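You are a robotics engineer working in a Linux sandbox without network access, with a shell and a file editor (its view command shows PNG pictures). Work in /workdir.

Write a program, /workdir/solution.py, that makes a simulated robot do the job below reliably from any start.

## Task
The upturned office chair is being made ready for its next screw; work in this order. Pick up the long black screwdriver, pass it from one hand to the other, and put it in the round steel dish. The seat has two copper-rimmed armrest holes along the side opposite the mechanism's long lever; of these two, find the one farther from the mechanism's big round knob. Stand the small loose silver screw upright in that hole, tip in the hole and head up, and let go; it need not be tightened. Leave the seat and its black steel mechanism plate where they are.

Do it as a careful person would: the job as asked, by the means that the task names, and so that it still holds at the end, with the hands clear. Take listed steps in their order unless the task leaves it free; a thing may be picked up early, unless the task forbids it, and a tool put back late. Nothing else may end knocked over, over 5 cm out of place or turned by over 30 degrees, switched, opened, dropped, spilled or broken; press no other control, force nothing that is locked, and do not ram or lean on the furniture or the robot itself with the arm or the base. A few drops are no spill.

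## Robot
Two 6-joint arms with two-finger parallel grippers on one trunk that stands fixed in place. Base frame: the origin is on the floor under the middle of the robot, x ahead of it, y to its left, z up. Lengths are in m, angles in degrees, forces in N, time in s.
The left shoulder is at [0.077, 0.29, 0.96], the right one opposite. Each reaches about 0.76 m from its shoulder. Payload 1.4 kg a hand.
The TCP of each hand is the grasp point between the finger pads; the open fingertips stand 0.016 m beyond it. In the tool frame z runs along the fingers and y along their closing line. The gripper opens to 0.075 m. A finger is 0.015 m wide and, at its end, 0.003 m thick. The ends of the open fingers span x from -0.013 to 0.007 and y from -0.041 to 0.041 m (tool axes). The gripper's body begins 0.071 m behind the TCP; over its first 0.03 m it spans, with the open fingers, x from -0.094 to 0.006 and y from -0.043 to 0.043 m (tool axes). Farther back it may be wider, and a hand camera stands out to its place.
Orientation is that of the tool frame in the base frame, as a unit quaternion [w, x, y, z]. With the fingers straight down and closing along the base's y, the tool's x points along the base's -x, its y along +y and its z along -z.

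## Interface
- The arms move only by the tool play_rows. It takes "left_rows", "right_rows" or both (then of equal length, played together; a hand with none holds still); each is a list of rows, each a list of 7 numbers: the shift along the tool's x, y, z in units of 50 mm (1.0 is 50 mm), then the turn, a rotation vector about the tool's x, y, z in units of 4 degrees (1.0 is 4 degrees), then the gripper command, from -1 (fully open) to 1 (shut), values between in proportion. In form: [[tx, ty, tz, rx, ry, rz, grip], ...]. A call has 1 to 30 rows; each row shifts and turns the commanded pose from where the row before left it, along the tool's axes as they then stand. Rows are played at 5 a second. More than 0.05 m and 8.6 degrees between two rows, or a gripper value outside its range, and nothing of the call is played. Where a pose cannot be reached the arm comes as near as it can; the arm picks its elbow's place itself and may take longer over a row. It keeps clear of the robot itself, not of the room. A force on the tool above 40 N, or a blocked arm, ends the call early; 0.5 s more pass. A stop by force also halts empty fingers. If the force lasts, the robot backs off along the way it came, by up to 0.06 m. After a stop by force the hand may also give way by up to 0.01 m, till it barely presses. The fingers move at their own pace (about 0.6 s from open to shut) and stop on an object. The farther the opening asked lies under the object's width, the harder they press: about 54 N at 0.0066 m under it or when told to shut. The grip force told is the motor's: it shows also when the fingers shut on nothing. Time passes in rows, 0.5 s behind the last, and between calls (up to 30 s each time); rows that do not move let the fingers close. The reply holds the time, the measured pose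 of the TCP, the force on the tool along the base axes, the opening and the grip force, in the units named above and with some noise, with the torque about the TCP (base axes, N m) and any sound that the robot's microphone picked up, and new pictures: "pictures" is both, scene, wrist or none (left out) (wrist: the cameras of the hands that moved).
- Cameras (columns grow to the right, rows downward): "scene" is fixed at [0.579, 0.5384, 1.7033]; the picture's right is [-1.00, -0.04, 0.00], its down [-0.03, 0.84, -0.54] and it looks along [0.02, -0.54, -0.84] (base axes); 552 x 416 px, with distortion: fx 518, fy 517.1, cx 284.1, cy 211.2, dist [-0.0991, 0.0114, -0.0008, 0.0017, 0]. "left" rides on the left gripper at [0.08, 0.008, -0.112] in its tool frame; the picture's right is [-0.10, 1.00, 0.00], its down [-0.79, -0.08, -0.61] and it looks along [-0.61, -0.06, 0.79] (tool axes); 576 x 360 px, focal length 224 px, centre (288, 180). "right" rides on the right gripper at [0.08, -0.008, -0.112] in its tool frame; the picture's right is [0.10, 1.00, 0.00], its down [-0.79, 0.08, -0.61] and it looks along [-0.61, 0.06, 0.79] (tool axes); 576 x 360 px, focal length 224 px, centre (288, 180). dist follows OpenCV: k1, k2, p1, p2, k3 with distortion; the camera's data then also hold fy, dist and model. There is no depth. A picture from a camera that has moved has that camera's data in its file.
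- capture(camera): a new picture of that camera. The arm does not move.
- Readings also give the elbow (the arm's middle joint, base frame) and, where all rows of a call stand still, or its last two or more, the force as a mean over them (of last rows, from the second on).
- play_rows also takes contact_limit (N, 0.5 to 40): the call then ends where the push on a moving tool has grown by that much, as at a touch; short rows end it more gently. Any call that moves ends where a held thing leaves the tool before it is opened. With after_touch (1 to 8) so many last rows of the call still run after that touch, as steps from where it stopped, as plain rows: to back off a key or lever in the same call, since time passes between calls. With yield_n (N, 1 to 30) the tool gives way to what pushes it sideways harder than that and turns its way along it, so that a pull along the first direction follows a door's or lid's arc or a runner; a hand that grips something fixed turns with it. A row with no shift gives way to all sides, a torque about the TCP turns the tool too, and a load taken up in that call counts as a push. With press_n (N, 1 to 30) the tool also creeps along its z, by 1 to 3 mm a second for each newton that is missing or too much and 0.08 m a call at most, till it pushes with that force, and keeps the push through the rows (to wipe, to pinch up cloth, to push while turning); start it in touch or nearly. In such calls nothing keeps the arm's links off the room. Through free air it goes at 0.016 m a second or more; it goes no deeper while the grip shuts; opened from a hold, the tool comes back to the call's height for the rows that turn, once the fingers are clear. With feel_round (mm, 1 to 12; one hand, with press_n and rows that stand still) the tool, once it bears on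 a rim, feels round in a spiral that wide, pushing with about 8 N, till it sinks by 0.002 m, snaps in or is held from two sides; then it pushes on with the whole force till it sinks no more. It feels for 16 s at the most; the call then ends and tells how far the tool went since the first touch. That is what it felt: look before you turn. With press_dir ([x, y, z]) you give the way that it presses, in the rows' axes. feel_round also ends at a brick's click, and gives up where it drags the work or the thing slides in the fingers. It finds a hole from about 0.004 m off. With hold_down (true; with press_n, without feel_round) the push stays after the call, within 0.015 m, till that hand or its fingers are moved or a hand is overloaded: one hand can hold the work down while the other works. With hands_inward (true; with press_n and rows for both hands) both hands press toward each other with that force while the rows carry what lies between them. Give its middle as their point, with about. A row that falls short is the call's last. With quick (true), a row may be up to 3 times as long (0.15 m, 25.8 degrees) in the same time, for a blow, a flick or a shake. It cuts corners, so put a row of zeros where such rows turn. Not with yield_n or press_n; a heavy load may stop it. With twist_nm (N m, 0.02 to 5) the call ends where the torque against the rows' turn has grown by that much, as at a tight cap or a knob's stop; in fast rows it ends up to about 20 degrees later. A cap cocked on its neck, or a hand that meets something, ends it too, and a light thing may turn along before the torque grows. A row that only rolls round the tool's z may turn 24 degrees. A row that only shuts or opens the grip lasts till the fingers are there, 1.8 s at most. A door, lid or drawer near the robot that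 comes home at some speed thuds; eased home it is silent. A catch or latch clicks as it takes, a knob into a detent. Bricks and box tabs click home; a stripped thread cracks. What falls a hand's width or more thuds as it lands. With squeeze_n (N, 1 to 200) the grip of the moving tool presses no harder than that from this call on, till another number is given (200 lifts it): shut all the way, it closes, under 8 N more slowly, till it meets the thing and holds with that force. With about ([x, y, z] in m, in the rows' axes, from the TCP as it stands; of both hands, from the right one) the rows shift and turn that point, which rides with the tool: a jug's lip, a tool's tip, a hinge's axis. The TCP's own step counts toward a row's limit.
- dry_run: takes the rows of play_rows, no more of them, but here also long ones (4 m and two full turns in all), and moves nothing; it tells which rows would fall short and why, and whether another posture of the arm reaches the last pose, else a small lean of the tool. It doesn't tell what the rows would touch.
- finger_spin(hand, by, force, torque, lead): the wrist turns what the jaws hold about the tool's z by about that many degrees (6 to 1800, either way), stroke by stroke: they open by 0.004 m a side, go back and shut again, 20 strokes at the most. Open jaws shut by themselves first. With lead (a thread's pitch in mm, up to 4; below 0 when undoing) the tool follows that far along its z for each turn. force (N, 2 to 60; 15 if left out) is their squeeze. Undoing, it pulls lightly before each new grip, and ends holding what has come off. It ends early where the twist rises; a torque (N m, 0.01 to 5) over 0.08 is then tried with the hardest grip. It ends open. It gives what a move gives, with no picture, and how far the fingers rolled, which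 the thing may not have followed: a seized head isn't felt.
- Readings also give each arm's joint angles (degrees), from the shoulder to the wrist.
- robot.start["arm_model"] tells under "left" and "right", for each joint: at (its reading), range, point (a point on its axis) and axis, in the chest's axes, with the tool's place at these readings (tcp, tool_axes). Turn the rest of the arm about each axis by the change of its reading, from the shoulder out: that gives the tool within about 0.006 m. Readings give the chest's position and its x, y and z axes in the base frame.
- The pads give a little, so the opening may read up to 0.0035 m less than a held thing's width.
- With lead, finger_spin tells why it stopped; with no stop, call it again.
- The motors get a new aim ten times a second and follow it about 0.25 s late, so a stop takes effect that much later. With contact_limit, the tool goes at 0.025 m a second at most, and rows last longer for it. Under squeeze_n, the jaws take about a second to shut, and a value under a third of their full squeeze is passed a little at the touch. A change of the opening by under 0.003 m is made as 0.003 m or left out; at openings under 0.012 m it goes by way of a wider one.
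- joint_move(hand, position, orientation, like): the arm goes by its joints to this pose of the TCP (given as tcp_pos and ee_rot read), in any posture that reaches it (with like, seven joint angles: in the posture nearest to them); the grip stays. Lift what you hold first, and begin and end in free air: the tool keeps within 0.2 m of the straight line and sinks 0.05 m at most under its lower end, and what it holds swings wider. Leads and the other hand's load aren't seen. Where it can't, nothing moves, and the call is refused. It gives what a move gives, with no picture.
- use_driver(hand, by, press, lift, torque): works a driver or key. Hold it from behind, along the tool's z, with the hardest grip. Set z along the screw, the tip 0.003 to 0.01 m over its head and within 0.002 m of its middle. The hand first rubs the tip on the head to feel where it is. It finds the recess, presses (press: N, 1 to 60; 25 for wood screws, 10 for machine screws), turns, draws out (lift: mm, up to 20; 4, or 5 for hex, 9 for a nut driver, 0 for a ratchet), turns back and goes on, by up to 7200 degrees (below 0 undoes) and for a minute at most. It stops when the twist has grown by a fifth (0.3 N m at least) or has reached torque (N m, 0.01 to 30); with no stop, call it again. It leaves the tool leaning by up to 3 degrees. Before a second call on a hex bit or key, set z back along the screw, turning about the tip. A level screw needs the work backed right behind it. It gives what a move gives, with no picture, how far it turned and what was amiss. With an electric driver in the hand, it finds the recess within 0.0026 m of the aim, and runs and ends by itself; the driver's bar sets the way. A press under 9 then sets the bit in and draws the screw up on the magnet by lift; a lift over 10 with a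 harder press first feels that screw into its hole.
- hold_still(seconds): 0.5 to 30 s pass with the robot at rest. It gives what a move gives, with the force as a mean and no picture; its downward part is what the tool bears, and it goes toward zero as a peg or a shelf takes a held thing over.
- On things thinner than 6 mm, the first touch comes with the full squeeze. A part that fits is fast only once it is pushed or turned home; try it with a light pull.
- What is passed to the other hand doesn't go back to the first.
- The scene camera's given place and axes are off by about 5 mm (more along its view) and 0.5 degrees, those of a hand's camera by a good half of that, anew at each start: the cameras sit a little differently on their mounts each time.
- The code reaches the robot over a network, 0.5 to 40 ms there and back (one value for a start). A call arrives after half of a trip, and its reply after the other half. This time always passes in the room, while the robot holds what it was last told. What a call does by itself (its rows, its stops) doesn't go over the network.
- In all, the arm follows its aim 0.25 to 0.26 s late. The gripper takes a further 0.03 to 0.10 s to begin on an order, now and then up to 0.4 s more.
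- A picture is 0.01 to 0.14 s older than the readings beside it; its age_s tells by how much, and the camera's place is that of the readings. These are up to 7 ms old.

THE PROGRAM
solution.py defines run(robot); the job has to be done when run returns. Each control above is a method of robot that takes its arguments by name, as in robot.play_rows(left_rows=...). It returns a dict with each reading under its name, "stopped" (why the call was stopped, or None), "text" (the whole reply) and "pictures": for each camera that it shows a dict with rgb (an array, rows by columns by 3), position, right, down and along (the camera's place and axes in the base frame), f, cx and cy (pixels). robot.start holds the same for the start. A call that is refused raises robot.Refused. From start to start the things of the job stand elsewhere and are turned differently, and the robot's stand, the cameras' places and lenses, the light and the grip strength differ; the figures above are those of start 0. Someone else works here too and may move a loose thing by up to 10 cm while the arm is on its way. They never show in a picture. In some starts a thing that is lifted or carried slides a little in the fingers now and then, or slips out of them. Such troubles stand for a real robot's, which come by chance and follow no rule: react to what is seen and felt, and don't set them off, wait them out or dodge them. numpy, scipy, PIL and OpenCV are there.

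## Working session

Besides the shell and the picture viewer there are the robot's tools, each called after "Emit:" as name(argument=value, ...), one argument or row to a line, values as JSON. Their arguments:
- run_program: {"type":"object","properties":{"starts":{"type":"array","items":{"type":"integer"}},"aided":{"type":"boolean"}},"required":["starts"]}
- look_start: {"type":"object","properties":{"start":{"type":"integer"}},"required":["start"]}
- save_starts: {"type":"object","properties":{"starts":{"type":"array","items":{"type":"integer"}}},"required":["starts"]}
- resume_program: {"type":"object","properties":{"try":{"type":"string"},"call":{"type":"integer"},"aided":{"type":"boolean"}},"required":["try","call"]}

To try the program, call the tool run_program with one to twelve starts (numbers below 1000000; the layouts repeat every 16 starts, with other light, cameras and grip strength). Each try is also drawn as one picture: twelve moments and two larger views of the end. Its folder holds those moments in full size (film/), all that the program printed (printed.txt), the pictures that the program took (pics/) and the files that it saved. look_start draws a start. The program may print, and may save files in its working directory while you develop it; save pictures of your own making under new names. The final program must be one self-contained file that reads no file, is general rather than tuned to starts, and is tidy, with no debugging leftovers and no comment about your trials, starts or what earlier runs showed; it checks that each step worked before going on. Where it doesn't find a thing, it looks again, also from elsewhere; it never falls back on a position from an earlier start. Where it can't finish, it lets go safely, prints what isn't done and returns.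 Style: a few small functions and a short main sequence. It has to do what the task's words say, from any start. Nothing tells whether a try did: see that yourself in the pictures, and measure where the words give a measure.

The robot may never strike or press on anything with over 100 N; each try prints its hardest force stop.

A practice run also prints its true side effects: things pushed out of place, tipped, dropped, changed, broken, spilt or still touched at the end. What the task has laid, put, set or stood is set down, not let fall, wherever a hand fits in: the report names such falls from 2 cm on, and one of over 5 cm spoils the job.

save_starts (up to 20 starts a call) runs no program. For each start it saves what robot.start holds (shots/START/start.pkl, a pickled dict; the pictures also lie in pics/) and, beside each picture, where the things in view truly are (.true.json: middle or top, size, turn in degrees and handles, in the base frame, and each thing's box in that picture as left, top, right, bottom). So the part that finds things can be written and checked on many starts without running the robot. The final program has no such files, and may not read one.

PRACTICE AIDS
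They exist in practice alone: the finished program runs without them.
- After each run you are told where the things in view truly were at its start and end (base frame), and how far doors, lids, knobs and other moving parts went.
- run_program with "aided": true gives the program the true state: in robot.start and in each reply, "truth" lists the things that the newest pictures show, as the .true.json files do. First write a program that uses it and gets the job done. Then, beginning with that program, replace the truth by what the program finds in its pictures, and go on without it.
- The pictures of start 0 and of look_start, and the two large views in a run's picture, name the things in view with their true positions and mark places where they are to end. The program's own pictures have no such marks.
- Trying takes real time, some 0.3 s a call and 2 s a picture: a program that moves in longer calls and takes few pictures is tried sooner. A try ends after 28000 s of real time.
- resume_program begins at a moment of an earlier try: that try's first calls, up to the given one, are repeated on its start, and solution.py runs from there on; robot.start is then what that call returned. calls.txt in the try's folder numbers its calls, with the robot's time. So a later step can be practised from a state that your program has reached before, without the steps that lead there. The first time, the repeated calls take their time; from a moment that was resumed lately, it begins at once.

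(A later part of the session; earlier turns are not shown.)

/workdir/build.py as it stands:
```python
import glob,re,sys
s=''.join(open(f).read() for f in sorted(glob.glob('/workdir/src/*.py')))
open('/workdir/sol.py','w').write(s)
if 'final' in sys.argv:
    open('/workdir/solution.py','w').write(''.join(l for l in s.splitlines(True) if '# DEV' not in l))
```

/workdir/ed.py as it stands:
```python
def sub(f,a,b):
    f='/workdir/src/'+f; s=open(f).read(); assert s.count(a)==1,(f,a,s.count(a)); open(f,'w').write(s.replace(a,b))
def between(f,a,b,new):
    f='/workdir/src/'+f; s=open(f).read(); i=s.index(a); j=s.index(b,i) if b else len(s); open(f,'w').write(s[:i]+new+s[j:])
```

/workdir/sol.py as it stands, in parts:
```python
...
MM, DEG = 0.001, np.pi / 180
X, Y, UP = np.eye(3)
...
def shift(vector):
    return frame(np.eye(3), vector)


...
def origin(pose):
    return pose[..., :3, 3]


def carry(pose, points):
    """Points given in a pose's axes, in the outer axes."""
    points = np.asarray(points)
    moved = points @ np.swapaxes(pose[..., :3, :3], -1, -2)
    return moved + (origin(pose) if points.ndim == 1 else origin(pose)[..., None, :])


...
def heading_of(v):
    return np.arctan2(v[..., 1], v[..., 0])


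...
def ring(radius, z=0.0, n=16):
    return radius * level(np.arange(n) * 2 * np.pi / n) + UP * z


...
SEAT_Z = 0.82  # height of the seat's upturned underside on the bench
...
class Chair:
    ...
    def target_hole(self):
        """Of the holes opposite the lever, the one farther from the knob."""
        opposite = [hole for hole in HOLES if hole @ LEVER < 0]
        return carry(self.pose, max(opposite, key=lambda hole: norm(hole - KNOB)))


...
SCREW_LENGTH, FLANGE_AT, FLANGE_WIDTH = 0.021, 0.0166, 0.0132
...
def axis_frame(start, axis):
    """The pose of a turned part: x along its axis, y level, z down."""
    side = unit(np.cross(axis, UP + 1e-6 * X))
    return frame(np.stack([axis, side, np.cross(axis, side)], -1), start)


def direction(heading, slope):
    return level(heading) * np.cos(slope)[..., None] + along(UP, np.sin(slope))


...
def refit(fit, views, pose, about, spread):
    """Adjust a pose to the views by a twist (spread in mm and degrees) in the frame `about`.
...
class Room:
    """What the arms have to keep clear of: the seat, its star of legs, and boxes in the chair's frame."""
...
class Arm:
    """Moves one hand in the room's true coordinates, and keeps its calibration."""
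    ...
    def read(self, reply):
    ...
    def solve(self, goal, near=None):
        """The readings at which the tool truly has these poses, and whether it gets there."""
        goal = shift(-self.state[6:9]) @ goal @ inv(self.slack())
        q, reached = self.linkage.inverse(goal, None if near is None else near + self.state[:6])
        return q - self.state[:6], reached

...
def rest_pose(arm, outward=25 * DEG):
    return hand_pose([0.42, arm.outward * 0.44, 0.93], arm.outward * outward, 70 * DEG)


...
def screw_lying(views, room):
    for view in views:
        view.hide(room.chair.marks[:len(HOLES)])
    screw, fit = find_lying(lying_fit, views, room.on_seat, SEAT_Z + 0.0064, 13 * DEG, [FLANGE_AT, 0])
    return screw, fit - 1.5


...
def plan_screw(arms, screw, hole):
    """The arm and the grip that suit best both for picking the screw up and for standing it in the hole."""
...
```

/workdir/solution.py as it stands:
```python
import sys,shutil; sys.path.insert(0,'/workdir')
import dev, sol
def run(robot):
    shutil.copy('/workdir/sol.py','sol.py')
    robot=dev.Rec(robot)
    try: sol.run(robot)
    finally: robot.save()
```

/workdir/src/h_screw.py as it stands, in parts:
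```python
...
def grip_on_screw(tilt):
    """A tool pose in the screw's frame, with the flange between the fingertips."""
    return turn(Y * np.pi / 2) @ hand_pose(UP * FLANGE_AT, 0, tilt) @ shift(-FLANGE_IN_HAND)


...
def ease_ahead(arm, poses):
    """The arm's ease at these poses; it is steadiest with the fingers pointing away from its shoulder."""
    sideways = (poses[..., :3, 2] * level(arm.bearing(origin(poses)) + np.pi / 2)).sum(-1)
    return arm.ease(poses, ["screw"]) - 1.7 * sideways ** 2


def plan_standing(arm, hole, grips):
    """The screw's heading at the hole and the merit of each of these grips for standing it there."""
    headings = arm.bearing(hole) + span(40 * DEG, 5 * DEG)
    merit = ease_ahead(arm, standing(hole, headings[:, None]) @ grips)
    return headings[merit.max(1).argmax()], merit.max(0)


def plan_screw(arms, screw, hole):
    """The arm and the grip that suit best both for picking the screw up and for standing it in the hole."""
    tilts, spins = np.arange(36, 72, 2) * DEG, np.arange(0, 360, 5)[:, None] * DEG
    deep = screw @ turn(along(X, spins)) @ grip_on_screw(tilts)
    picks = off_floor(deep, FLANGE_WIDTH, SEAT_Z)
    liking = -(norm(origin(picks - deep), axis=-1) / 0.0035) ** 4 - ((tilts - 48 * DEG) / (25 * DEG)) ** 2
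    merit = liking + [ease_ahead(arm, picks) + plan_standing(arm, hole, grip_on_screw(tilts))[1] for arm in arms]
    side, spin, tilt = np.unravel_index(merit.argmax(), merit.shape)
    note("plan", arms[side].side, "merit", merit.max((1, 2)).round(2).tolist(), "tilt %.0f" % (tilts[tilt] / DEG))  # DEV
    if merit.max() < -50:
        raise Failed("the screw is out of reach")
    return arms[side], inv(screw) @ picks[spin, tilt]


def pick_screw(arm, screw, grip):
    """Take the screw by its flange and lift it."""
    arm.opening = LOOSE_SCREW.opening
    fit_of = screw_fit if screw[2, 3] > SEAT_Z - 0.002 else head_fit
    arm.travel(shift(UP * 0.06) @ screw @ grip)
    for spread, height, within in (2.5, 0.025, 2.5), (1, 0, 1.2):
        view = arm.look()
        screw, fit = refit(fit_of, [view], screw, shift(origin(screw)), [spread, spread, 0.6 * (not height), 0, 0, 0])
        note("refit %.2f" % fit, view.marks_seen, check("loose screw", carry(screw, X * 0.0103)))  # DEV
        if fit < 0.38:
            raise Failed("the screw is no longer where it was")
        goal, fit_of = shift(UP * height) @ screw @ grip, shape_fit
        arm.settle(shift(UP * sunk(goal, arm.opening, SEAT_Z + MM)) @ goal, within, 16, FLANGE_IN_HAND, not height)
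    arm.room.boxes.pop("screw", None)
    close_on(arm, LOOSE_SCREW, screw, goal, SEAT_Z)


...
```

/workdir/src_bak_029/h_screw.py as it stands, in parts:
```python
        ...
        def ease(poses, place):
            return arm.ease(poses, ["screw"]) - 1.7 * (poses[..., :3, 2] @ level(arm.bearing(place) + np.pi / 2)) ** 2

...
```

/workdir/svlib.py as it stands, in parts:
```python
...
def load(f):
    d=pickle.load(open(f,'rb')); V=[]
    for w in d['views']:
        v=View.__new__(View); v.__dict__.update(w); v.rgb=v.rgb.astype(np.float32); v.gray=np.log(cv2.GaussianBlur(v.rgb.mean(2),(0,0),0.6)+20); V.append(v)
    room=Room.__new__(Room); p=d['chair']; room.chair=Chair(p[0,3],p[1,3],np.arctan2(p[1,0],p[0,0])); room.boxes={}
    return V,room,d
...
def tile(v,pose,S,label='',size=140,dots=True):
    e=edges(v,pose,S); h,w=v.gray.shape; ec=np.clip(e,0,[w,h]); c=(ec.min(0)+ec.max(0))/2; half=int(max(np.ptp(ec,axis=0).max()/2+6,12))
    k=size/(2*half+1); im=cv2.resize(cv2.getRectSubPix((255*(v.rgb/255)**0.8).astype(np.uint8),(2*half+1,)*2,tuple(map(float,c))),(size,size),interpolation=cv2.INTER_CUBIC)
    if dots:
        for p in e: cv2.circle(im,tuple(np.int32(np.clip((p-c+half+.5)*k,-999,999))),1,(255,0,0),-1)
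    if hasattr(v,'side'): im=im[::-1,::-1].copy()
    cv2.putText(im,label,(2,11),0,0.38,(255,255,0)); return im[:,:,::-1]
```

Emit:
run_program(
  starts=[154,156,166,167,168,169,170,171],
  aided=true,
)

```text
start 154: the program ran to its end; ended at 249 s after 141 calls; force stops 0; side effects: none; picture: runs/034_start154/film.png
truly, at the start (base frame, m): black screwdriver middle [0.651, -0.18, 0.831], turned -84.0 degrees; screw dish middle [0.654, 0.133, 0.772], turned -7.0 degrees; loose screw middle [0.595, -0.182, 0.83], turned -50.0 degrees; chair seat middle [0.793, -0.23, 0.788], turned -90.0 degrees; chair mechanism middle [0.786, -0.219, 0.84], turned -90.0 degrees; castor socket middle [0.438, -0.166, 1.229], turned to -0.0 degrees (shut 0.0, open 360.0)
truly, at the end (base frame, m): black screwdriver middle [0.62, 0.142, 0.791], turned -18.0 degrees; screw dish middle [0.654, 0.132, 0.772], turned -8.0 degrees; loose screw middle [0.599, -0.132, 0.826], turned -46.0 degrees; chair seat middle [0.793, -0.23, 0.788], turned -90.0 degrees; chair mechanism middle [0.786, -0.219, 0.84], turned -90.0 degrees; leverless-side knob-end plate screw middle [0.711, -0.324, 0.824], turned 90.0 degrees; castor socket middle [0.438, -0.166, 1.229], turned to -0.0 degrees (shut 0.0, open 360.0); tilt tension knob middle [0.783, -0.297, 0.912], turned to 720.0 degrees (shut 0.0, open 1800.0); tilt housing middle [0.785, -0.238, 0.877], turned to -0.0 degrees (shut 0.0, open 12.0); cream curtain cloth middle [0.813, 0.5, 0.751], its own corners [[0.551, 0.7, 0.714], [0.544, 0.329, 0.744], [1.069, 0.34, 0.751], [1.093, 0.704, 0.75]], 99% lying open; leverless-side knobless-end plate screw middle [0.711, -0.114, 0.824], turned 90.0 degrees
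truly, parts that move: castor socket turns from 0 (shut) to 360 (open) degrees: -0 at the start, -0 to -0 on the way, -0 at the end; tilt tension knob turns from 0 (shut) to 1800 (open) degrees: 720 at the start, 720 to 720 on the way, 720 at the end; tilt housing turns from 0 (shut) to 12 (open) degrees: -0 at the start, -0 to -0 on the way, -0 at the end; tilt lock slides from 0 (shut) to 12 (open) mm: 0 at the start, 0 to 0 on the way, 0 at the end; gas lift slides from 0 (shut) to 100 (open) mm: 70 at the start, 69.9 to 70 on the way, 69.9 at the end; castor socket turns from 0 (shut) to 360 (open) degrees: -0 at the start, -0 to -0 on the way, -0 at the end; star base turns from 0 (shut) to 360 (open) degrees: 40 at the start, 40 to 40 on the way, 40 at the end; castor socket turns from 0 (shut) to 360 (open) degrees: -0 at the start, -0 to -0 on the way, -0 at the end

start 156: the program ran to its end; ended at 214 s after 111 calls; force stops 0; side effects: none; picture: runs/034_start156/film.png
truly, at the start (base frame, m): black screwdriver middle [0.601, -0.23, 0.831], turned -84.0 degrees; screw dish middle [0.657, 0.07, 0.772], turned -5.0 degrees; loose screw middle [0.666, -0.117, 0.83], turned -56.0 degrees; chair seat middle [0.743, -0.28, 0.788], turned -90.0 degrees; chair mechanism middle [0.736, -0.269, 0.84], turned -90.0 degrees; castor socket middle [0.388, -0.216, 1.229], turned to -0.0 degrees (shut 0.0, open 360.0); castor socket middle [0.583, -0.575, 1.229], turned to -0.0 degrees (shut 0.0, open 360.0)
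truly, at the end (base frame, m): black screwdriver middle [0.625, 0.08, 0.79], turned -25.0 degrees; screw dish middle [0.658, 0.07, 0.771], turned -5.0 degrees; loose screw middle [0.549, -0.182, 0.826], turned -30.0 degrees; chair seat middle [0.743, -0.28, 0.788], turned -90.0 degrees; chair mechanism middle [0.736, -0.269, 0.84], turned -90.0 degrees; leverless-side knob-end plate screw middle [0.661, -0.374, 0.824], turned 90.0 degrees; tilt tension knob middle [0.733, -0.347, 0.912], turned to 720.0 degrees (shut 0.0, open 1800.0); tilt housing middle [0.735, -0.288, 0.877], turned to -0.0 degrees (shut 0.0, open 12.0); castor socket middle [0.583, -0.575, 1.229], turned to -0.0 degrees (shut 0.0, open 360.0); castor socket middle [0.388, -0.216, 1.229], turned to -0.0 degrees (shut 0.0, open 360.0); leverless-side knobless-end plate screw middle [0.661, -0.164, 0.824], turned 90.0 degrees; cream curtain cloth middle [0.763, 0.45, 0.751], its own corners [[0.501, 0.65, 0.714], [0.494, 0.279, 0.744], [1.019, 0.29, 0.751], [1.043, 0.654, 0.75]], 99% lying open; gas lift middle [0.733, -0.261, 1.113], slid to 0.07 (shut 0.0, open 0.1); tilt lock middle [0.786, -0.262, 0.852], slid to 0.0 (shut 0.0, open 0.012); leatherette sheet middle [0.753, 0.274, 0.75], its own corners [[0.482, 0.45, 0.738], [0.529, 0.082, 0.751], [1.01, 0.092, 0.75], [1.03, 0.47, 0.75]], 100% lying open; star base middle [0.733, -0.261, 1.191], turned to 40.0 degrees (shut 0.0, open 360.0)
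truly, parts that move: castor socket turns from 0 (shut) to 360 (open) degrees: -0 at the start, -0 to -0 on the way, -0 at the end; castor socket turns from 0 (shut) to 360 (open) degrees: -0 at the start, -0 to -0 on the way, -0 at the end; tilt tension knob turns from 0 (shut) to 1800 (open) degrees: 720 at the start, 720 to 720 on the way, 720 at the end; tilt housing turns from 0 (shut) to 12 (open) degrees: -0 at the start, -0 to -0 on the way, -0 at the end; tilt lock slides from 0 (shut) to 12 (open) mm: 0 at the start, 0 to 0 on the way, 0 at the end; gas lift slides from 0 (shut) to 100 (open) mm: 70 at the start, 70 to 70 on the way, 70 at the end; star base turns from 0 (shut) to 360 (open) degrees: 40 at the start, 40 to 40 on the way, 40 at the end; castor socket turns from 0 (shut) to 360 (open) degrees: -0 at the start, -0 to -0 on the way, -0 at the end

start 166: the program ran to its end; ended at 221 s after 117 calls; force stops 0; side effects: none; picture: runs/034_start166/film.png
truly, at the start (base frame, m): black screwdriver middle [0.601, -0.28, 0.831], turned -84.0 degrees; screw dish middle [0.65, 0.02, 0.772], turned -90.0 degrees; loose screw middle [0.639, -0.135, 0.83], turned -2.0 degrees; chair seat middle [0.743, -0.33, 0.788], turned -90.0 degrees; chair mechanism middle [0.736, -0.319, 0.84], turned -90.0 degrees; castor socket middle [0.388, -0.266, 1.229], turned to -0.0 degrees (shut 0.0, open 360.0)
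truly, at the end (base frame, m): black screwdriver middle [0.62, 0.033, 0.791], turned -27.0 degrees; screw dish middle [0.65, 0.02, 0.771], turned -90.0 degrees; loose screw middle [0.549, -0.232, 0.826], turned 3.0 degrees; chair seat middle [0.743, -0.33, 0.788], turned -90.0 degrees; chair mechanism middle [0.736, -0.319, 0.84], turned -90.0 degrees; leverless-side knob-end plate screw middle [0.661, -0.424, 0.824], turned 90.0 degrees; tilt tension knob middle [0.733, -0.397, 0.912], turned to 720.0 degrees (shut 0.0, open 1800.0); tilt housing middle [0.735, -0.338, 0.877], turned to -0.0 degrees (shut 0.0, open 12.0); castor socket middle [0.388, -0.266, 1.229], turned to -0.0 degrees (shut 0.0, open 360.0); leverless-side knobless-end plate screw middle [0.661, -0.214, 0.824], turned 90.0 degrees; gas lift middle [0.733, -0.311, 1.113], slid to 0.07 (shut 0.0, open 0.1); cream curtain cloth middle [0.763, 0.4, 0.751], its own corners [[0.501, 0.6, 0.714], [0.494, 0.229, 0.744], [1.019, 0.24, 0.751], [1.043, 0.604, 0.75]], 99% lying open; tilt lock middle [0.786, -0.312, 0.852], slid to 0.0 (shut 0.0, open 0.012); star base middle [0.733, -0.311, 1.191], turned to 40.0 degrees (shut 0.0, open 360.0); leatherette sheet middle [0.753, 0.224, 0.75], its own corners [[0.482, 0.4, 0.738], [0.529, 0.032, 0.751], [1.01, 0.042, 0.75], [1.03, 0.42, 0.75]], 100% lying open
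truly, parts that move: castor socket turns from 0 (shut) to 360 (open) degrees: -0 at the start, -0 to -0 on the way, -0 at the end; tilt tension knob turns from 0 (shut) to 1800 (open) degrees: 720 at the start, 720 to 720 on the way, 720 at the end; tilt housing turns from 0 (shut) to 12 (open) degrees: -0 at the start, -0 to -0 on the way, -0 at the end; gas lift slides from 0 (shut) to 100 (open) mm: 70 at the start, 70 to 70 on the way, 70 at the end; tilt lock slides from 0 (shut) to 12 (open) mm: 0 at the start, 0 to 0 on the way, 0 at the end; star base turns from 0 (shut) to 360 (open) degrees: 40 at the start, 40 to 40 on the way, 40 at the end; castor socket turns from 0 (shut) to 360 (open) degrees: -0 at the start, -0 to -0 on the way, -0 at the end; castor socket turns from 0 (shut) to 360 (open) degrees: -0 at the start, -0 to -0 on the way, -0 at the end

start 167: the program ran to its end; ended at 277 s after 136 calls; force stops 0; side effects: none; picture: runs/034_start167/film.png
truly, at the start (base frame, m): black screwdriver middle [0.601, -0.23, 0.831], turned -84.0 degrees; screw dish middle [0.65, 0.07, 0.772], turned -90.0 degrees; loose screw middle [0.66, -0.079, 0.83], turned -141.0 degrees; chair seat middle [0.743, -0.28, 0.788], turned -90.0 degrees; chair mechanism middle [0.736, -0.269, 0.84], turned -90.0 degrees; castor socket middle [0.388, -0.216, 1.229], turned to -0.0 degrees (shut 0.0, open 360.0)
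truly, at the end (base frame, m): black screwdriver middle [0.62, 0.08, 0.791], turned -20.0 degrees; screw dish middle [0.651, 0.07, 0.772], turned -91.0 degrees; loose screw middle [0.549, -0.182, 0.826], turned -144.0 degrees; chair seat middle [0.743, -0.28, 0.788], turned -90.0 degrees; chair mechanism middle [0.736, -0.269, 0.84], turned -90.0 degrees; leverless-side knob-end plate screw middle [0.661, -0.374, 0.824], turned 90.0 degrees; tilt tension knob middle [0.733, -0.347, 0.912], turned to 720.0 degrees (shut 0.0, open 1800.0); tilt housing middle [0.735, -0.288, 0.877], turned to -0.0 degrees (shut 0.0, open 12.0); cream curtain cloth middle [0.763, 0.45, 0.751], its own corners [[0.501, 0.65, 0.714], [0.494, 0.279, 0.744], [1.019, 0.29, 0.751], [1.043, 0.654, 0.75]], 99% lying open; castor socket middle [0.388, -0.216, 1.229], turned to -0.0 degrees (shut 0.0, open 360.0); leverless-side knobless-end plate screw middle [0.661, -0.164, 0.824], turned 90.0 degrees; leatherette sheet middle [0.753, 0.274, 0.75], its own corners [[0.482, 0.45, 0.738], [0.529, 0.082, 0.751], [1.01, 0.092, 0.75], [1.03, 0.47, 0.75]], 100% lying open; gas lift middle [0.733, -0.261, 1.113], slid to 0.0699 (shut 0.0, open 0.1); tilt lock middle [0.786, -0.262, 0.852], slid to 0.0 (shut 0.0, open 0.012); star base middle [0.733, -0.261, 1.191], turned to 40.0 degrees (shut 0.0, open 360.0)
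truly, parts that move: castor socket turns from 0 (shut) to 360 (open) degrees: -0 at the start, -0 to -0 on the way, -0 at the end; tilt tension knob turns from 0 (shut) to 1800 (open) degrees: 720 at the start, 720 to 720 on the way, 720 at the end; tilt housing turns from 0 (shut) to 12 (open) degrees: -0 at the start, -0 to -0 on the way, -0 at the end; gas lift slides from 0 (shut) to 100 (open) mm: 70 at the start, 69.9 to 70 on the way, 69.9 at the end; tilt lock slides from 0 (shut) to 12 (open) mm: 0 at the start, 0 to 0 on the way, 0 at the end; star base turns from 0 (shut) to 360 (open) degrees: 40 at the start, 40 to 40 on the way, 40 at the end; castor socket turns from 0 (shut) to 360 (open) degrees: -0 at the start, -0 to -0 on the way, -0 at the end; castor socket turns from 0 (shut) to 360 (open) degrees: -0 at the start, -0 to -0 on the way, -0 at the end
STOP call 23 play_rows stopped in row 5 (right hand): the held thing left the tool; the commanded pose is now the measured one

start 168: the program ran to its end; ended at 209 s after 112 calls; force stops 0; side effects: none; picture: runs/034_start168/film.png
truly, at the start (base frame, m): black screwdriver middle [0.601, -0.13, 0.831], turned -84.0 degrees; screw dish middle [0.598, 0.183, 0.772], turned -172.0 degrees; loose screw middle [0.695, 0.016, 0.83], turned 56.0 degrees; chair seat middle [0.743, -0.18, 0.788], turned -90.0 degrees; chair mechanism middle [0.736, -0.169, 0.84], turned -90.0 degrees
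truly, at the end (base frame, m): black screwdriver middle [0.567, 0.189, 0.791], turned -12.0 degrees; screw dish middle [0.599, 0.182, 0.772], turned -172.0 degrees; loose screw middle [0.549, -0.082, 0.826], turned 69.0 degrees; chair seat middle [0.743, -0.18, 0.788], turned -90.0 degrees; chair mechanism middle [0.736, -0.169, 0.84], turned -90.0 degrees; leverless-side knob-end plate screw middle [0.661, -0.274, 0.824], turned 90.0 degrees; tilt tension knob middle [0.733, -0.247, 0.912], turned to 720.0 degrees (shut 0.0, open 1800.0); leatherette sheet middle [0.754, 0.374, 0.75], its own corners [[0.482, 0.55, 0.738], [0.529, 0.182, 0.75], [1.01, 0.192, 0.75], [1.03, 0.57, 0.75]], 100% lying open; cream curtain cloth middle [0.763, 0.55, 0.751], its own corners [[0.5, 0.75, 0.714], [0.494, 0.378, 0.744], [1.019, 0.39, 0.751], [1.043, 0.754, 0.75]], 99% lying open; tilt housing middle [0.735, -0.188, 0.877], turned to -0.0 degrees (shut 0.0, open 12.0)
truly, parts that move: tilt tension knob turns from 0 (shut) to 1800 (open) degrees: 720 at the start, 720 to 720 on the way, 720 at the end; tilt housing turns from 0 (shut) to 12 (open) degrees: -0 at the start, -0 to -0 on the way, -0 at the end; tilt lock slides from 0 (shut) to 12 (open) mm: 0 at the start, 0 to 0 on the way, 0 at the end; gas lift slides from 0 (shut) to 100 (open) mm: 70 at the start, 69.9 to 70 on the way, 69.9 at the end; star base turns from 0 (shut) to 360 (open) degrees: 40 at the start, 40 to 40 on the way, 40 at the end; castor socket turns from 0 (shut) to 360 (open) degrees: -0 at the start, -0 to -0 on the way, -0 at the end; height lever turns from 0 (shut) to 7 (open) degrees: -0 at the start, -0 to -0 on the way, -0 at the end

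start 169: the simulator could not run this start; take another

start 170: the program ran to its end; ended at 281 s after 141 calls; force stops 0; side effects: none; picture: runs/034_start170/film.png
truly, at the start (base frame, m): black screwdriver middle [0.651, -0.18, 0.831], turned -84.0 degrees; screw dish middle [0.654, 0.133, 0.772], turned -7.0 degrees; loose screw middle [0.595, -0.182, 0.83], turned -50.0 degrees; chair seat middle [0.793, -0.23, 0.788], turned -90.0 degrees; chair mechanism middle [0.786, -0.219, 0.84], turned -90.0 degrees; castor socket middle [0.438, -0.166, 1.229], turned to -0.0 degrees (shut 0.0, open 360.0)
truly, at the end (base frame, m): black screwdriver middle [0.615, 0.144, 0.791], turned -19.0 degrees; screw dish middle [0.654, 0.133, 0.772], turned -7.0 degrees; loose screw middle [0.599, -0.132, 0.826], turned -41.0 degrees; chair seat middle [0.793, -0.23, 0.788], turned -90.0 degrees; chair mechanism middle [0.786, -0.219, 0.84], turned -90.0 degrees; leverless-side knob-end plate screw middle [0.711, -0.324, 0.824], turned 90.0 degrees; castor socket middle [0.633, -0.525, 1.229], turned to -0.0 degrees (shut 0.0, open 360.0); tilt tension knob middle [0.783, -0.297, 0.912], turned to 720.0 degrees (shut 0.0, open 1800.0); castor socket middle [0.438, -0.166, 1.229], turned to -0.0 degrees (shut 0.0, open 360.0); tilt housing middle [0.785, -0.238, 0.877], turned to -0.0 degrees (shut 0.0, open 12.0); cream curtain cloth middle [0.813, 0.5, 0.751], its own corners [[0.551, 0.7, 0.714], [0.544, 0.329, 0.744], [1.069, 0.34, 0.751], [1.093, 0.704, 0.75]], 99% lying open; leatherette sheet middle [0.803, 0.324, 0.75], its own corners [[0.532, 0.5, 0.738], [0.579, 0.132, 0.751], [1.06, 0.142, 0.75], [1.08, 0.52, 0.75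]], 100% lying open; leverless-side knobless-end plate screw middle [0.711, -0.114, 0.824], turned 90.0 degrees
truly, parts that move: castor socket turns from 0 (shut) to 360 (open) degrees: -0 at the start, -0 to -0 on the way, -0 at the end; castor socket turns from 0 (shut) to 360 (open) degrees: -0 at the start, -0 to -0 on the way, -0 at the end; tilt tension knob turns from 0 (shut) to 1800 (open) degrees: 720 at the start, 720 to 720 on the way, 720 at the end; castor socket turns from 0 (shut) to 360 (open) degrees: -0 at the start, -0 to -0 on the way, -0 at the end; tilt housing turns from 0 (shut) to 12 (open) degrees: -0 at the start, -0 to -0 on the way, -0 at the end; tilt lock slides from 0 (shut) to 12 (open) mm: 0 at the start, 0 to 0 on the way, 0 at the end; gas lift slides from 0 (shut) to 100 (open) mm: 70 at the start, 69.9 to 70 on the way, 69.9 at the end; castor socket turns from 0 (shut) to 360 (open) degrees: -0 at the start, -0 to -0 on the way, -0 at the end
STOP call 25 play_rows stopped in row 10 (right hand): the held thing left the tool; the commanded pose is now the measured one

start 171: the program ran to its end; ended at 211 s after 116 calls; force stops 0; side effects: none; picture: runs/034_start171/film.png
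truly, at the start (base frame, m): black screwdriver middle [0.601, -0.18, 0.831], turned -84.0 degrees; screw dish middle [0.66, 0.135, 0.772], turned -105.0 degrees; loose screw middle [0.695, -0.012, 0.83], turned -51.0 degrees; chair seat middle [0.743, -0.23, 0.788], turned -90.0 degrees; chair mechanism middle [0.736, -0.219, 0.84], turned -90.0 degrees; castor socket middle [0.388, -0.166, 1.229], turned to -0.0 degrees (shut 0.0, open 360.0); castor socket middle [0.583, -0.525, 1.229], turned to -0.0 degrees (shut 0.0, open 360.0)
truly, at the end (base frame, m): black screwdriver middle [0.626, 0.144, 0.791], turned -17.0 degrees; screw dish middle [0.661, 0.135, 0.772], turned -105.0 degrees; loose screw middle [0.549, -0.132, 0.826], turned -60.0 degrees; chair seat middle [0.743, -0.23, 0.788], turned -90.0 degrees; chair mechanism middle [0.736, -0.219, 0.84], turned -90.0 degrees; leverless-side knob-end plate screw middle [0.661, -0.324, 0.824], turned 90.0 degrees; tilt tension knob middle [0.733, -0.297, 0.912], turned to 720.0 degrees (shut 0.0, open 1800.0); castor socket middle [0.583, -0.525, 1.229], turned to -0.0 degrees (shut 0.0, open 360.0); tilt housing middle [0.735, -0.238, 0.877], turned to -0.0 degrees (shut 0.0, open 12.0); cream curtain cloth middle [0.763, 0.5, 0.751], its own corners [[0.501, 0.7, 0.714], [0.494, 0.329, 0.744], [1.019, 0.34, 0.751], [1.043, 0.704, 0.75]], 99% lying open; castor socket middle [0.388, -0.166, 1.229], turned to -0.0 degrees (shut 0.0, open 360.0); leatherette sheet middle [0.753, 0.324, 0.75], its own corners [[0.482, 0.5, 0.738], [0.529, 0.132, 0.751], [1.01, 0.142, 0.75], [1.03, 0.52, 0.75]], 100% lying open; leverless-side knobless-end plate screw middle [0.661, -0.114, 0.824], turned 90.0 degrees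; lever-side knob-end plate screw middle [0.811, -0.324, 0.818], turned -91.0 degrees; gas lift middle [0.733, -0.211, 1.113], slid to 0.07 (shut 0.0, open 0.1); tilt lock middle [0.786, -0.212, 0.852], slid to 0.0 (shut 0.0, open 0.012)
truly, parts that move: castor socket turns from 0 (shut) to 360 (open) degrees: -0 at the start, -0 to -0 on the way, -0 at the end; castor socket turns from 0 (shut) to 360 (open) degrees: -0 at the start, -0 to -0 on the way, -0 at the end; tilt tension knob turns from 0 (shut) to 1800 (open) degrees: 720 at the start, 720 to 720 on the way, 720 at the end; tilt housing turns from 0 (shut) to 12 (open) degrees: -0 at the start, -0 to -0 on the way, -0 at the end; gas lift slides from 0 (shut) to 100 (open) mm: 70 at the start, 70 to 70 on the way, 70 at the end; tilt lock slides from 0 (shut) to 12 (open) mm: 0 at the start, 0 to 0 on the way, 0 at the end; star base turns from 0 (shut) to 360 (open) degrees: 40 at the start, 40 to 40 on the way, 40 at the end; castor socket turns from 0 (shut) to 360 (open) degrees: -0 at the start, -0 to -0 on the way, -0 at the end
```

```bash
cd /workdir && python3 trouble.py 034; for s in 167 170; do echo == $s; cut -c1-200 runs/034_start$s/notes.txt | head -24; done; echo; grep -n "gripped\|refit\|FAILED" runs/034_start154/notes.txt | cut -c1-150
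```

```text
034_start154 142 taps [6] missed 0 78-79 screw by [ 4 49  5] tilt 23
034_start156 112 taps [1] missed 0 | [67] right TIGHT [72.7 65.2 55.1 48.8 45.1 44.3 36.4 29.4 27.7 21.4 20
034_start166 118 taps [1] missed 0
034_start167 137 taps [1] missed 0 | [23] FAILED the screwdriver slipped out of the right hand
034_start168 113 taps [1] missed 0
034_start170 142 taps [3] missed 0 97-98 screw by [ 0 -1 40] tilt 2 98-99 screw by [ 1 49  0] tilt 23 100-101 screw by [  3   1 -13] tilt 1 102-103 screw by [  2   1 -14] tilt 1 | [25] FAILED the screwdriver slipped out of the right hand
034_start171 117 taps [1] missed 0
== 167
[2] right mount [-3.6 -3.7 -0.6] [0.98, 0.94]
[4] left mount [-0.8 -0.5 -2.8] [0.98, 0.96]
[5] dish 0.77 err [ 1.5 -1.6  0. ] tilt 1
[12] standing 1.13 err [ 0.1 -0.4  0.3] tilt 0
[12] driver 0.91 [0.89, 0.9, 0.79] err [-0.  -0.1 -0.2] tilt 5
[12] pick spin -20 lean -30 merit -1.37
[15] refit 0.70 err [-0.5  0.7 -0.2] tilt 5
[17] refit 0.69 err [ 0.5 -1.6 -0.2] tilt 5
[21] gripped 0.0331 off [ 2.7  1.1 -1.6] elbow 45
[23] SHORT stopped in row 5 (right hand): the held thing left the tool; the commanded pose is now the measured one []
[23] FAILED the screwdriver slipped out of the right hand
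[35] standing 0.94 err [-0.4 -0.1  0.3] tilt 0
[35] driver 0.91 [0.9, 0.91, 0.79] err [ 0.5  0.4 -0.2] tilt 5
[35] pick spin -22 lean -35 merit -1.17
[38] refit 0.75 err [ 0.2 -1.7 -0.2] tilt 5
[40] refit 0.72 err [ 0.6 -0.2 -0.2] tilt 5
[44] gripped 0.0334 off [ 0.7  2.4 -2.4] elbow 50
[46] in hand [48.3  0.  -7.2]
[47] dish 0.78 err [ 1.3 -2.3  0. ] tilt 1
[47] handover [-0.158, 0.062, 0.059] [120.  -1. -60.  -0.] [-0.]
[50] gauged 0.64 5 [45.   0.  -9.6] err [0.1 0.1 0.2] tilt 41
[52] for taker 0.71 elbow 72 err [-0.1  1.  -0. ] tilt 41
[55] for taker 0.74 elbow 73 err [ 0.2  0.9 -1. ] tilt 41
[59] taker width 0.0049 [-0.4  0.   0.9]
== 170
[2] right mount [-2.6 -1.3 -3.5] [0.97, 0.95]
[4] left mount [-3.1 -0.7  5.9] [0.97, 0.95]
[5] dish 0.90 err [-1.1  0.7  0. ] tilt 1
[12] standing 1.04 err [ 1.1 -0.3  0.3] tilt 0
[12] driver 0.43 [0.7, 0.76, 0.67] err [-1.3 -3.3 -0.2] tilt 5
[12] pick spin -25 lean -20 merit -1.25
[14] refit 0.66 err [ 0.1  0.6 -0.2] tilt 5
[17] refit 0.65 err [-0.1  0.1 -0.2] tilt 5
[21] gripped 0.0332 off [0.9 5.5 2.2] elbow 52
[23] in hand [51.3  0.  -5. ]
[24] dish 0.90 err [-1.3  1.1  0. ] tilt 1
[24] handover [-0.151, 0.154, 0.06] [128.  -0. -59.  -0.] [-0.]
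[25] SHORT stopped in row 10 (right hand): the held thing left the tool; the commanded pose is now the measured one []
[25] FAILED the screwdriver slipped out of the right hand
[36] standing 0.88 err [-0.5  0.2  0.3] tilt 0
[36] driver 0.26 [0.56, 0.76, 0.64] err [ 0.4 -1.5 -0.2] tilt 90
[36] pick spin -30 lean 25 merit -1.04
[38] refit 0.58 err [ 0.8 -1.1 -0.2] tilt 90
[41] refit 0.58 err [ 1.1 -1.9 -0.2] tilt 90
[45] gripped 0.0329 off [-0.4 -0.6  0.4] elbow 59
[47] in hand [55.9  0.  -8.9]
[48] dish 0.88 err [-1.1  0.6  0. ] tilt 1
[48] handover [-0.122, 0.064, 0.063] [151.  -3. -85.  17.] [-0.2]
[53] gauged 0.60 0 [ 57.6   0.  -13.2] err [ 0.7 -3.  -4.2] tilt 34

7:[14] refit 0.66 err [-0.4 -1.4 -0.2] tilt 5
8:[17] refit 0.60 err [-0.  -2.8 -0.2] tilt 5
9:[21] gripped 0.0331 off [0.8 2.6 0.9] elbow 59
25:[67] refit 0.93 12 err [-1.5  0.   0.3] tilt 0
26:[69] refit 0.86 8 err [-1.9 -0.5 -0.2] tilt 0
27:[76] gripped 0.0115 off [-1.7 -0.6  0.2] elbow 106
```

```bash
cd /workdir && cat > t30.py <<'EOF'
import sys; from svlib import *
ims=[]
for f in sorted(glob.glob('runs/03[12]*/near_*.pkl')):
    V,room,d=load(f); c,t=d['screw']
    if t!=77: continue
    sv=sorted(g for g in glob.glob(f.rsplit('/',1)[0]+'/sv_*.pkl') if g[-7:]<f[-7:])[-1]
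    S,_,_=load(sv); p0,_=screw_lying(S,room); out=[]
    for fit in screw_fit,shape_fit,lying_fit:
        p=p0; o=fit.__name__+' '
        for v,s in zip(V,(2.5,1)):
            p,m=refit(fit,[v],p,shift(carry(p,X*.012)),[s,s,0,0,0,2*s]); o+='%.2f e%.1f y%.0f '%(m,norm((carry(p,X*.0103)-c)[:2])*1000,(heading_of(p[:3,0])-heading_of(p0[:3,0]))/DEG)
            if fit is lying_fit: out.append(tile(v,p,SCREW,size=110))
        away=max(refit(fit,[V[0]],shift(dd)@p0,shift(origin(p0)+dd),[2.5,2.5,0,0,0,5])[1] for dd in ring(0.03,n=4))
        print(o,'away %.2f |'%away,end=' ')
    print(); ims.append(np.vstack(out))
cv2.imwrite('viz/near.png',np.hstack(ims))
EOF
python3 t30.py
```

```text
screw_fit 0.77 e1.8 y5 0.80 e0.2 y5  away 0.33 | shape_fit 0.92 e1.2 y-7 0.85 e1.9 y-7  away 0.35 | lying_fit 0.73 e2.1 y1 0.76 e3.7 y2  away 0.44 | 
screw_fit 0.54 e2.2 y6 0.47 e1.9 y7  away 0.31 | shape_fit 0.74 e1.5 y2 0.84 e1.1 y4  away 0.34 | lying_fit 0.78 e1.0 y5 0.75 e1.1 y5  away 0.30 | 
screw_fit 0.72 e3.2 y8 0.74 e4.1 y7  away 0.24 | shape_fit 0.75 e1.7 y-2 0.76 e2.0 y-3  away 0.24 | lying_fit 0.72 e1.2 y1 0.68 e0.8 y1  away 0.27 | 
screw_fit 0.62 e2.5 y-6 0.56 e3.9 y-5  away 0.19 | shape_fit 0.87 e2.7 y4 0.84 e4.3 y5  away 0.22 | lying_fit 0.59 e1.9 y-2 0.49 e1.6 y-0  away 0.25 | 
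screw_fit 0.61 e4.8 y-1 0.50 e8.0 y-2  away 0.19 | shape_fit 0.91 e0.9 y3 0.85 e1.6 y1  away 0.18 | lying_fit 0.56 e1.2 y3 0.53 e0.3 y3  away 0.15 | 
screw_fit 0.56 e5.6 y-2 0.48 e6.1 y1  away 0.16 | shape_fit 0.84 e0.3 y1 0.87 e0.3 y1  away 0.35 | lying_fit 0.62 e1.6 y-3 0.60 e0.6 y-2  away 0.41 | 
screw_fit 0.72 e4.3 y-0 0.67 e5.5 y-1  away 0.28 | shape_fit 0.84 e1.4 y-4 0.70 e2.4 y-5  away 0.52 | lying_fit 0.59 e0.5 y3 0.61 e1.0 y4  away 0.40 | 
screw_fit 0.40 e2.8 y4 0.42 e1.7 y3  away 0.23 | shape_fit 0.75 e1.8 y1 0.70 e2.6 y1  away 0.40 | lying_fit 0.62 e1.7 y-3 0.54 e1.5 y-3  away 0.34 | 
screw_fit 0.63 e5.4 y-1 0.47 e6.0 y1  away 0.23 | shape_fit 0.89 e0.4 y-3 0.87 e1.6 y-2  away 0.44 | lying_fit 0.77 e0.9 y-1 0.70 e1.0 y-1  away 0.32 | 
```

View /workdir/viz/near.png

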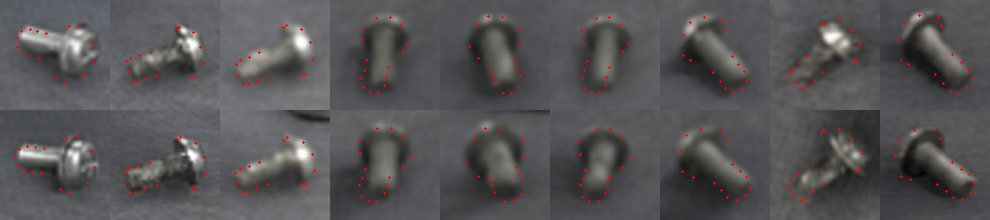

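```bash
cd /workdir && sed -i 's/for fit in screw_fit,shape_fit,lying_fit:/for fit in both,both2:/; s/if fit is lying_fit/if fit is both/; s/^ims=\[\]/ims=[]\ndef both(v,p): return (lying_fit(v,p)+shape_fit(v,p))\/2\ndef both2(v,p): return 0.3*lying_fit(v,p)+0.7*shape_fit(v,p)/' t30.py && python3 t30.py
```

```text
both 0.78 e2.7 y-1 0.81 e3.9 y0  away 0.26 | both2 0.82 e2.7 y-1 0.83 e3.8 y0  away 0.27 | 
both 0.77 e1.1 y9 0.79 e1.1 y8  away 0.27 | both2 0.74 e1.5 y4 0.82 e1.2 y5  away 0.30 | 
both 0.70 e1.6 y-2 0.70 e1.1 y-0  away 0.21 | both2 0.72 e1.6 y-2 0.69 e1.8 y-3  away 0.20 | 
both 0.68 e1.4 y5 0.70 e1.4 y6  away 0.22 | both2 0.76 e1.5 y6 0.77 e1.4 y7  away 0.19 | 
both 0.71 e0.9 y2 0.68 e0.8 y2  away 0.13 | both2 0.79 e0.9 y2 0.74 e0.8 y2  away 0.12 | 
both 0.71 e0.2 y2 0.73 e0.4 y1  away 0.31 | both2 0.77 e0.3 y2 0.79 e0.3 y2  away 0.16 | 
both 0.71 e1.5 y6 0.63 e1.5 y6  away 0.37 | both2 0.75 e1.5 y6 0.66 e2.2 y7  away 0.38 | 
both 0.68 e1.9 y-0 0.54 e2.5 y1  away 0.30 | both2 0.71 e1.9 y1 0.60 e2.5 y1  away 0.33 | 
both 0.80 e0.3 y-2 0.76 e0.5 y-1  away 0.36 | both2 0.83 e0.3 y-3 0.79 e0.2 y-4  away 0.40 | 
```

```bash
cd /workdir && cat > t31.py <<'EOF'
# merit of the direct plan for a lying screw, over places and headings
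import sys,pickle,time,numpy as np,sol
from sol import *
np.set_printoptions(precision=0,suppress=True,linewidth=220)
out=[]
sol.note=lambda *w: out.append(w)
class F: pass
for s in map(int,sys.argv[1:]):
    f=F(); f.start=pickle.load(open(f'shots/{s}/start.pkl','rb')); room=Room(f)
    L,R=arms=Arm(f,'left',room),Arm(f,'right',room); L.other,R.other=R,L
    for a in arms: a.q=a.solve(rest_pose(a))[0]
    hole=room.chair.target_hole(); print(s,origin(room.chair.pose)*1000)
    for p in [-.17,.1],[-.1,.19]:
        row=[]
        for h in range(0,360,30):
            screw=axis_frame(carry(room.chair.pose,[*p,0.0064]),direction(np.array(h*DEG+np.pi),np.array(13*DEG)))@shift(-FLANGE_AT*X)
            t=time.time()
            try: plan_screw(arms,screw,hole)
            except Failed: pass
            w=out[-1]; row.append('%s%5.1f/%s'%(w[1][0],max(w[3]),w[4][5:]))
        print('  ',*row)
print(time.time()-t, np.array(f.start['arm_model']['left']['range']))
EOF
python3 t31.py 4 1 5 6
```

```text
4 [ 735. -138.  820.]
   l-15.4/42 l -0.8/56 l -3.8/66 r -0.3/54 r -1.6/62 r -7.2/70 r-100.0/50 l-11.8/70 l -2.8/62 l -1.0/54 r -1.1/62 r -0.6/52
   r-20.4/42 l -1.9/54 l -3.5/64 r -4.0/54 r-12.7/70 l-100.0/48 l-100.0/48 r-100.0/48 l -6.4/68 l -1.5/56 l-13.5/46 r -4.5/56
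1 [ 789. -231.  820.]
   l-14.6/52 l-13.4/60 r -6.9/50 r -0.7/58 r -3.6/70 r-73.6/70 r-100.0/48 r-100.0/48 l-24.5/66 r -4.2/70 r -0.9/58 r -4.7/50
   r-31.9/36 l-12.9/56 r-12.8/40 r -7.3/56 r-26.3/70 r-100.1/52 r-100.0/48 r-100.0/48 l-67.3/66 l-13.9/58 r-11.4/70 r -3.6/52
5 [ 834. -210.  820.]
   l-34.7/56 l-24.3/62 r -7.7/50 r -2.6/58 r-10.1/70 r-100.1/50 r-100.0/48 r-100.0/48 l-69.0/68 r-15.6/70 r -3.3/62 r -4.5/52
   r-31.9/38 l-36.3/58 r-13.3/46 r-34.3/58 r-100.3/54 r-100.1/52 r-100.0/48 r-100.0/48 r-100.1/50 l-57.7/58 l-35.7/56 r-19.2/50
6 [ 744. -315.  820.]
   l-33.6/58 r-31.6/36 r -2.2/50 r -0.5/52 r -1.3/64 r -7.7/70 r-100.0/48 r-100.0/48 r -3.0/70 r -0.7/62 r -0.3/54 r -9.8/48
   l-23.3/58 l-22.2/60 r -7.0/50 r -1.4/58 r -6.0/70 r-100.1/50 r-100.0/48 r-100.0/48 l-41.7/68 r -6.8/70 r -1.6/60 r -4.9/50
0.4081001281738281 [[-148.  173.]
 [ -88.  118.]
 [   0.    0.]
 [   2.  175.]
 [ -88.   88.]
 [   2.  178.]
 [-118.  118.]]
```

```bash
cd /workdir && cat > /tmp/e2.py <<'EOF'
from ed import *
sub('h_screw.py','''    merit = liking + [ease_ahead(arm, picks) + plan_standing(arm, hole, grip_on_screw(tilts))[1] for arm in arms]
''','''    merit = liking + [np.minimum(ease_ahead(arm, picks), arm.ease(shift(UP * 0.06) @ picks))
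                      + plan_standing(arm, hole, grip_on_screw(tilts))[1] for arm in arms]
''')
sub('h_screw.py','''    fit_of = screw_fit if screw[2, 3] > SEAT_Z - 0.002 else head_fit
''','''    fit_of = head_fit if screw[2, 3] < SEAT_Z - 0.002 else screw_fit if screw[2, 0] > 0.7 else shape_fit
''')
sub('h_screw.py','''shift(origin(screw)), [spread, spread, 0.6 * (not height), 0, 0, 0])''','''shift(carry(screw, X * 0.012)),
                           [spread, spread, 0.6 * (not height), 0, 0, 2 * spread])''')
EOF
PYTHONPATH=/workdir python3 /tmp/e2.py && python3 build.py && cat > margins.py <<'EOF'
import sys,glob,re,numpy as np
# lowest values of each checked fit over the runs
rows={}
for d in sorted(sum([glob.glob(f'runs/{p}*') for p in sys.argv[1:]],[])):
    try: L=open(d+'/notes.txt').read().splitlines()
    except Exception: continue
    for l in L:
        w=l.split(); k=w[1]
        if k in('dish','standing','driver','refit','gauged','laid','held','stands'):
            if k=='refit': k+='_screw' if w[3]!='err' and w[3]!='(no' else '_driver'
            rows.setdefault(k,[]).append((float(w[2]),d[5:].replace('_start',':')))
        if k=='for': rows.setdefault('taker',[]).append((float(w[3]),d[5:].replace('_start',':')))
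        if k=='lean': 
            rows.setdefault('-lean',[]).append((-float(w[2]),d[5:].replace('_start',':')))
            if w[-2]=='tilt' and w[-1]!='None': rows.setdefault('-truelean',[]).append((-float(w[-1]),d[5:].replace('_start',':')))
        if k=='stands': rows.setdefault('-seenlean',[]).append((-float(w[4]),d[5:].replace('_start',':')))
        if w[2:3]==['mount']: rows.setdefault('mount',[]).append((min(map(float,re.findall(r'[\d.]+',l[l.rindex('['):]))),d[5:].replace('_start',':')))
        if k=='plan': rows.setdefault('plan',[]).append((max(map(float,re.findall(r'-?[\d.]+',l[l.rindex('['):l.rindex(']')]))),d[5:].replace('_start',':')))
for k,v in rows.items():
    v.sort(); print('%-13s n%3d med %5.2f  low'%(k,len(v),v[len(v)//2][0]),*['%.2f(%s)'%x for x in v[:4]])
EOF
python3 margins.py 034
```

```text
mount         n 14 med  0.96  low 0.92(034:166) 0.94(034:167) 0.94(034:171) 0.95(034:168)
dish          n 29 med  0.77  low 0.38(034:171) 0.57(034:168) 0.62(034:154) 0.63(034:167)
standing      n 16 med  0.94  low 0.45(034:171) 0.68(034:171) 0.84(034:168) 0.86(034:154)
driver        n  9 med  0.78  low 0.26(034:170) 0.43(034:170) 0.62(034:156) 0.73(034:168)
refit_driver  n 18 med  0.69  low 0.58(034:170) 0.58(034:170) 0.60(034:154) 0.61(034:166)
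gauged        n 21 med  0.37  low 0.29(034:156) 0.30(034:171) 0.31(034:156) 0.33(034:170)
taker         n 14 med  0.69  low 0.59(034:156) 0.65(034:171) 0.66(034:156) 0.66(034:170)
laid          n  7 med  0.82  low 0.78(034:167) 0.81(034:168) 0.81(034:170) 0.82(034:156)
plan          n  7 med -0.17  low -0.84(034:171) -0.55(034:168) -0.45(034:156) -0.17(034:166)
refit_screw   n 14 med  0.95  low 0.78(034:171) 0.86(034:154) 0.91(034:168) 0.92(034:170)
held          n  7 med  0.62  low 0.59(034:167) 0.61(034:166) 0.61(034:171) 0.62(034:168)
-lean         n  7 med -0.40  low -1.70(034:171) -0.70(034:154) -0.40(034:168) -0.40(034:170)
-truelean     n  7 med -0.00  low -0.00(034:154) -0.00(034:156) -0.00(034:166) -0.00(034:167)
stands        n  7 med  0.82  low 0.70(034:170) 0.72(034:167) 0.81(034:154) 0.82(034:156)
-seenlean     n  7 med -0.00  low -5.00(034:154) -2.00(034:167) -0.00(034:156) -0.00(034:166)
```

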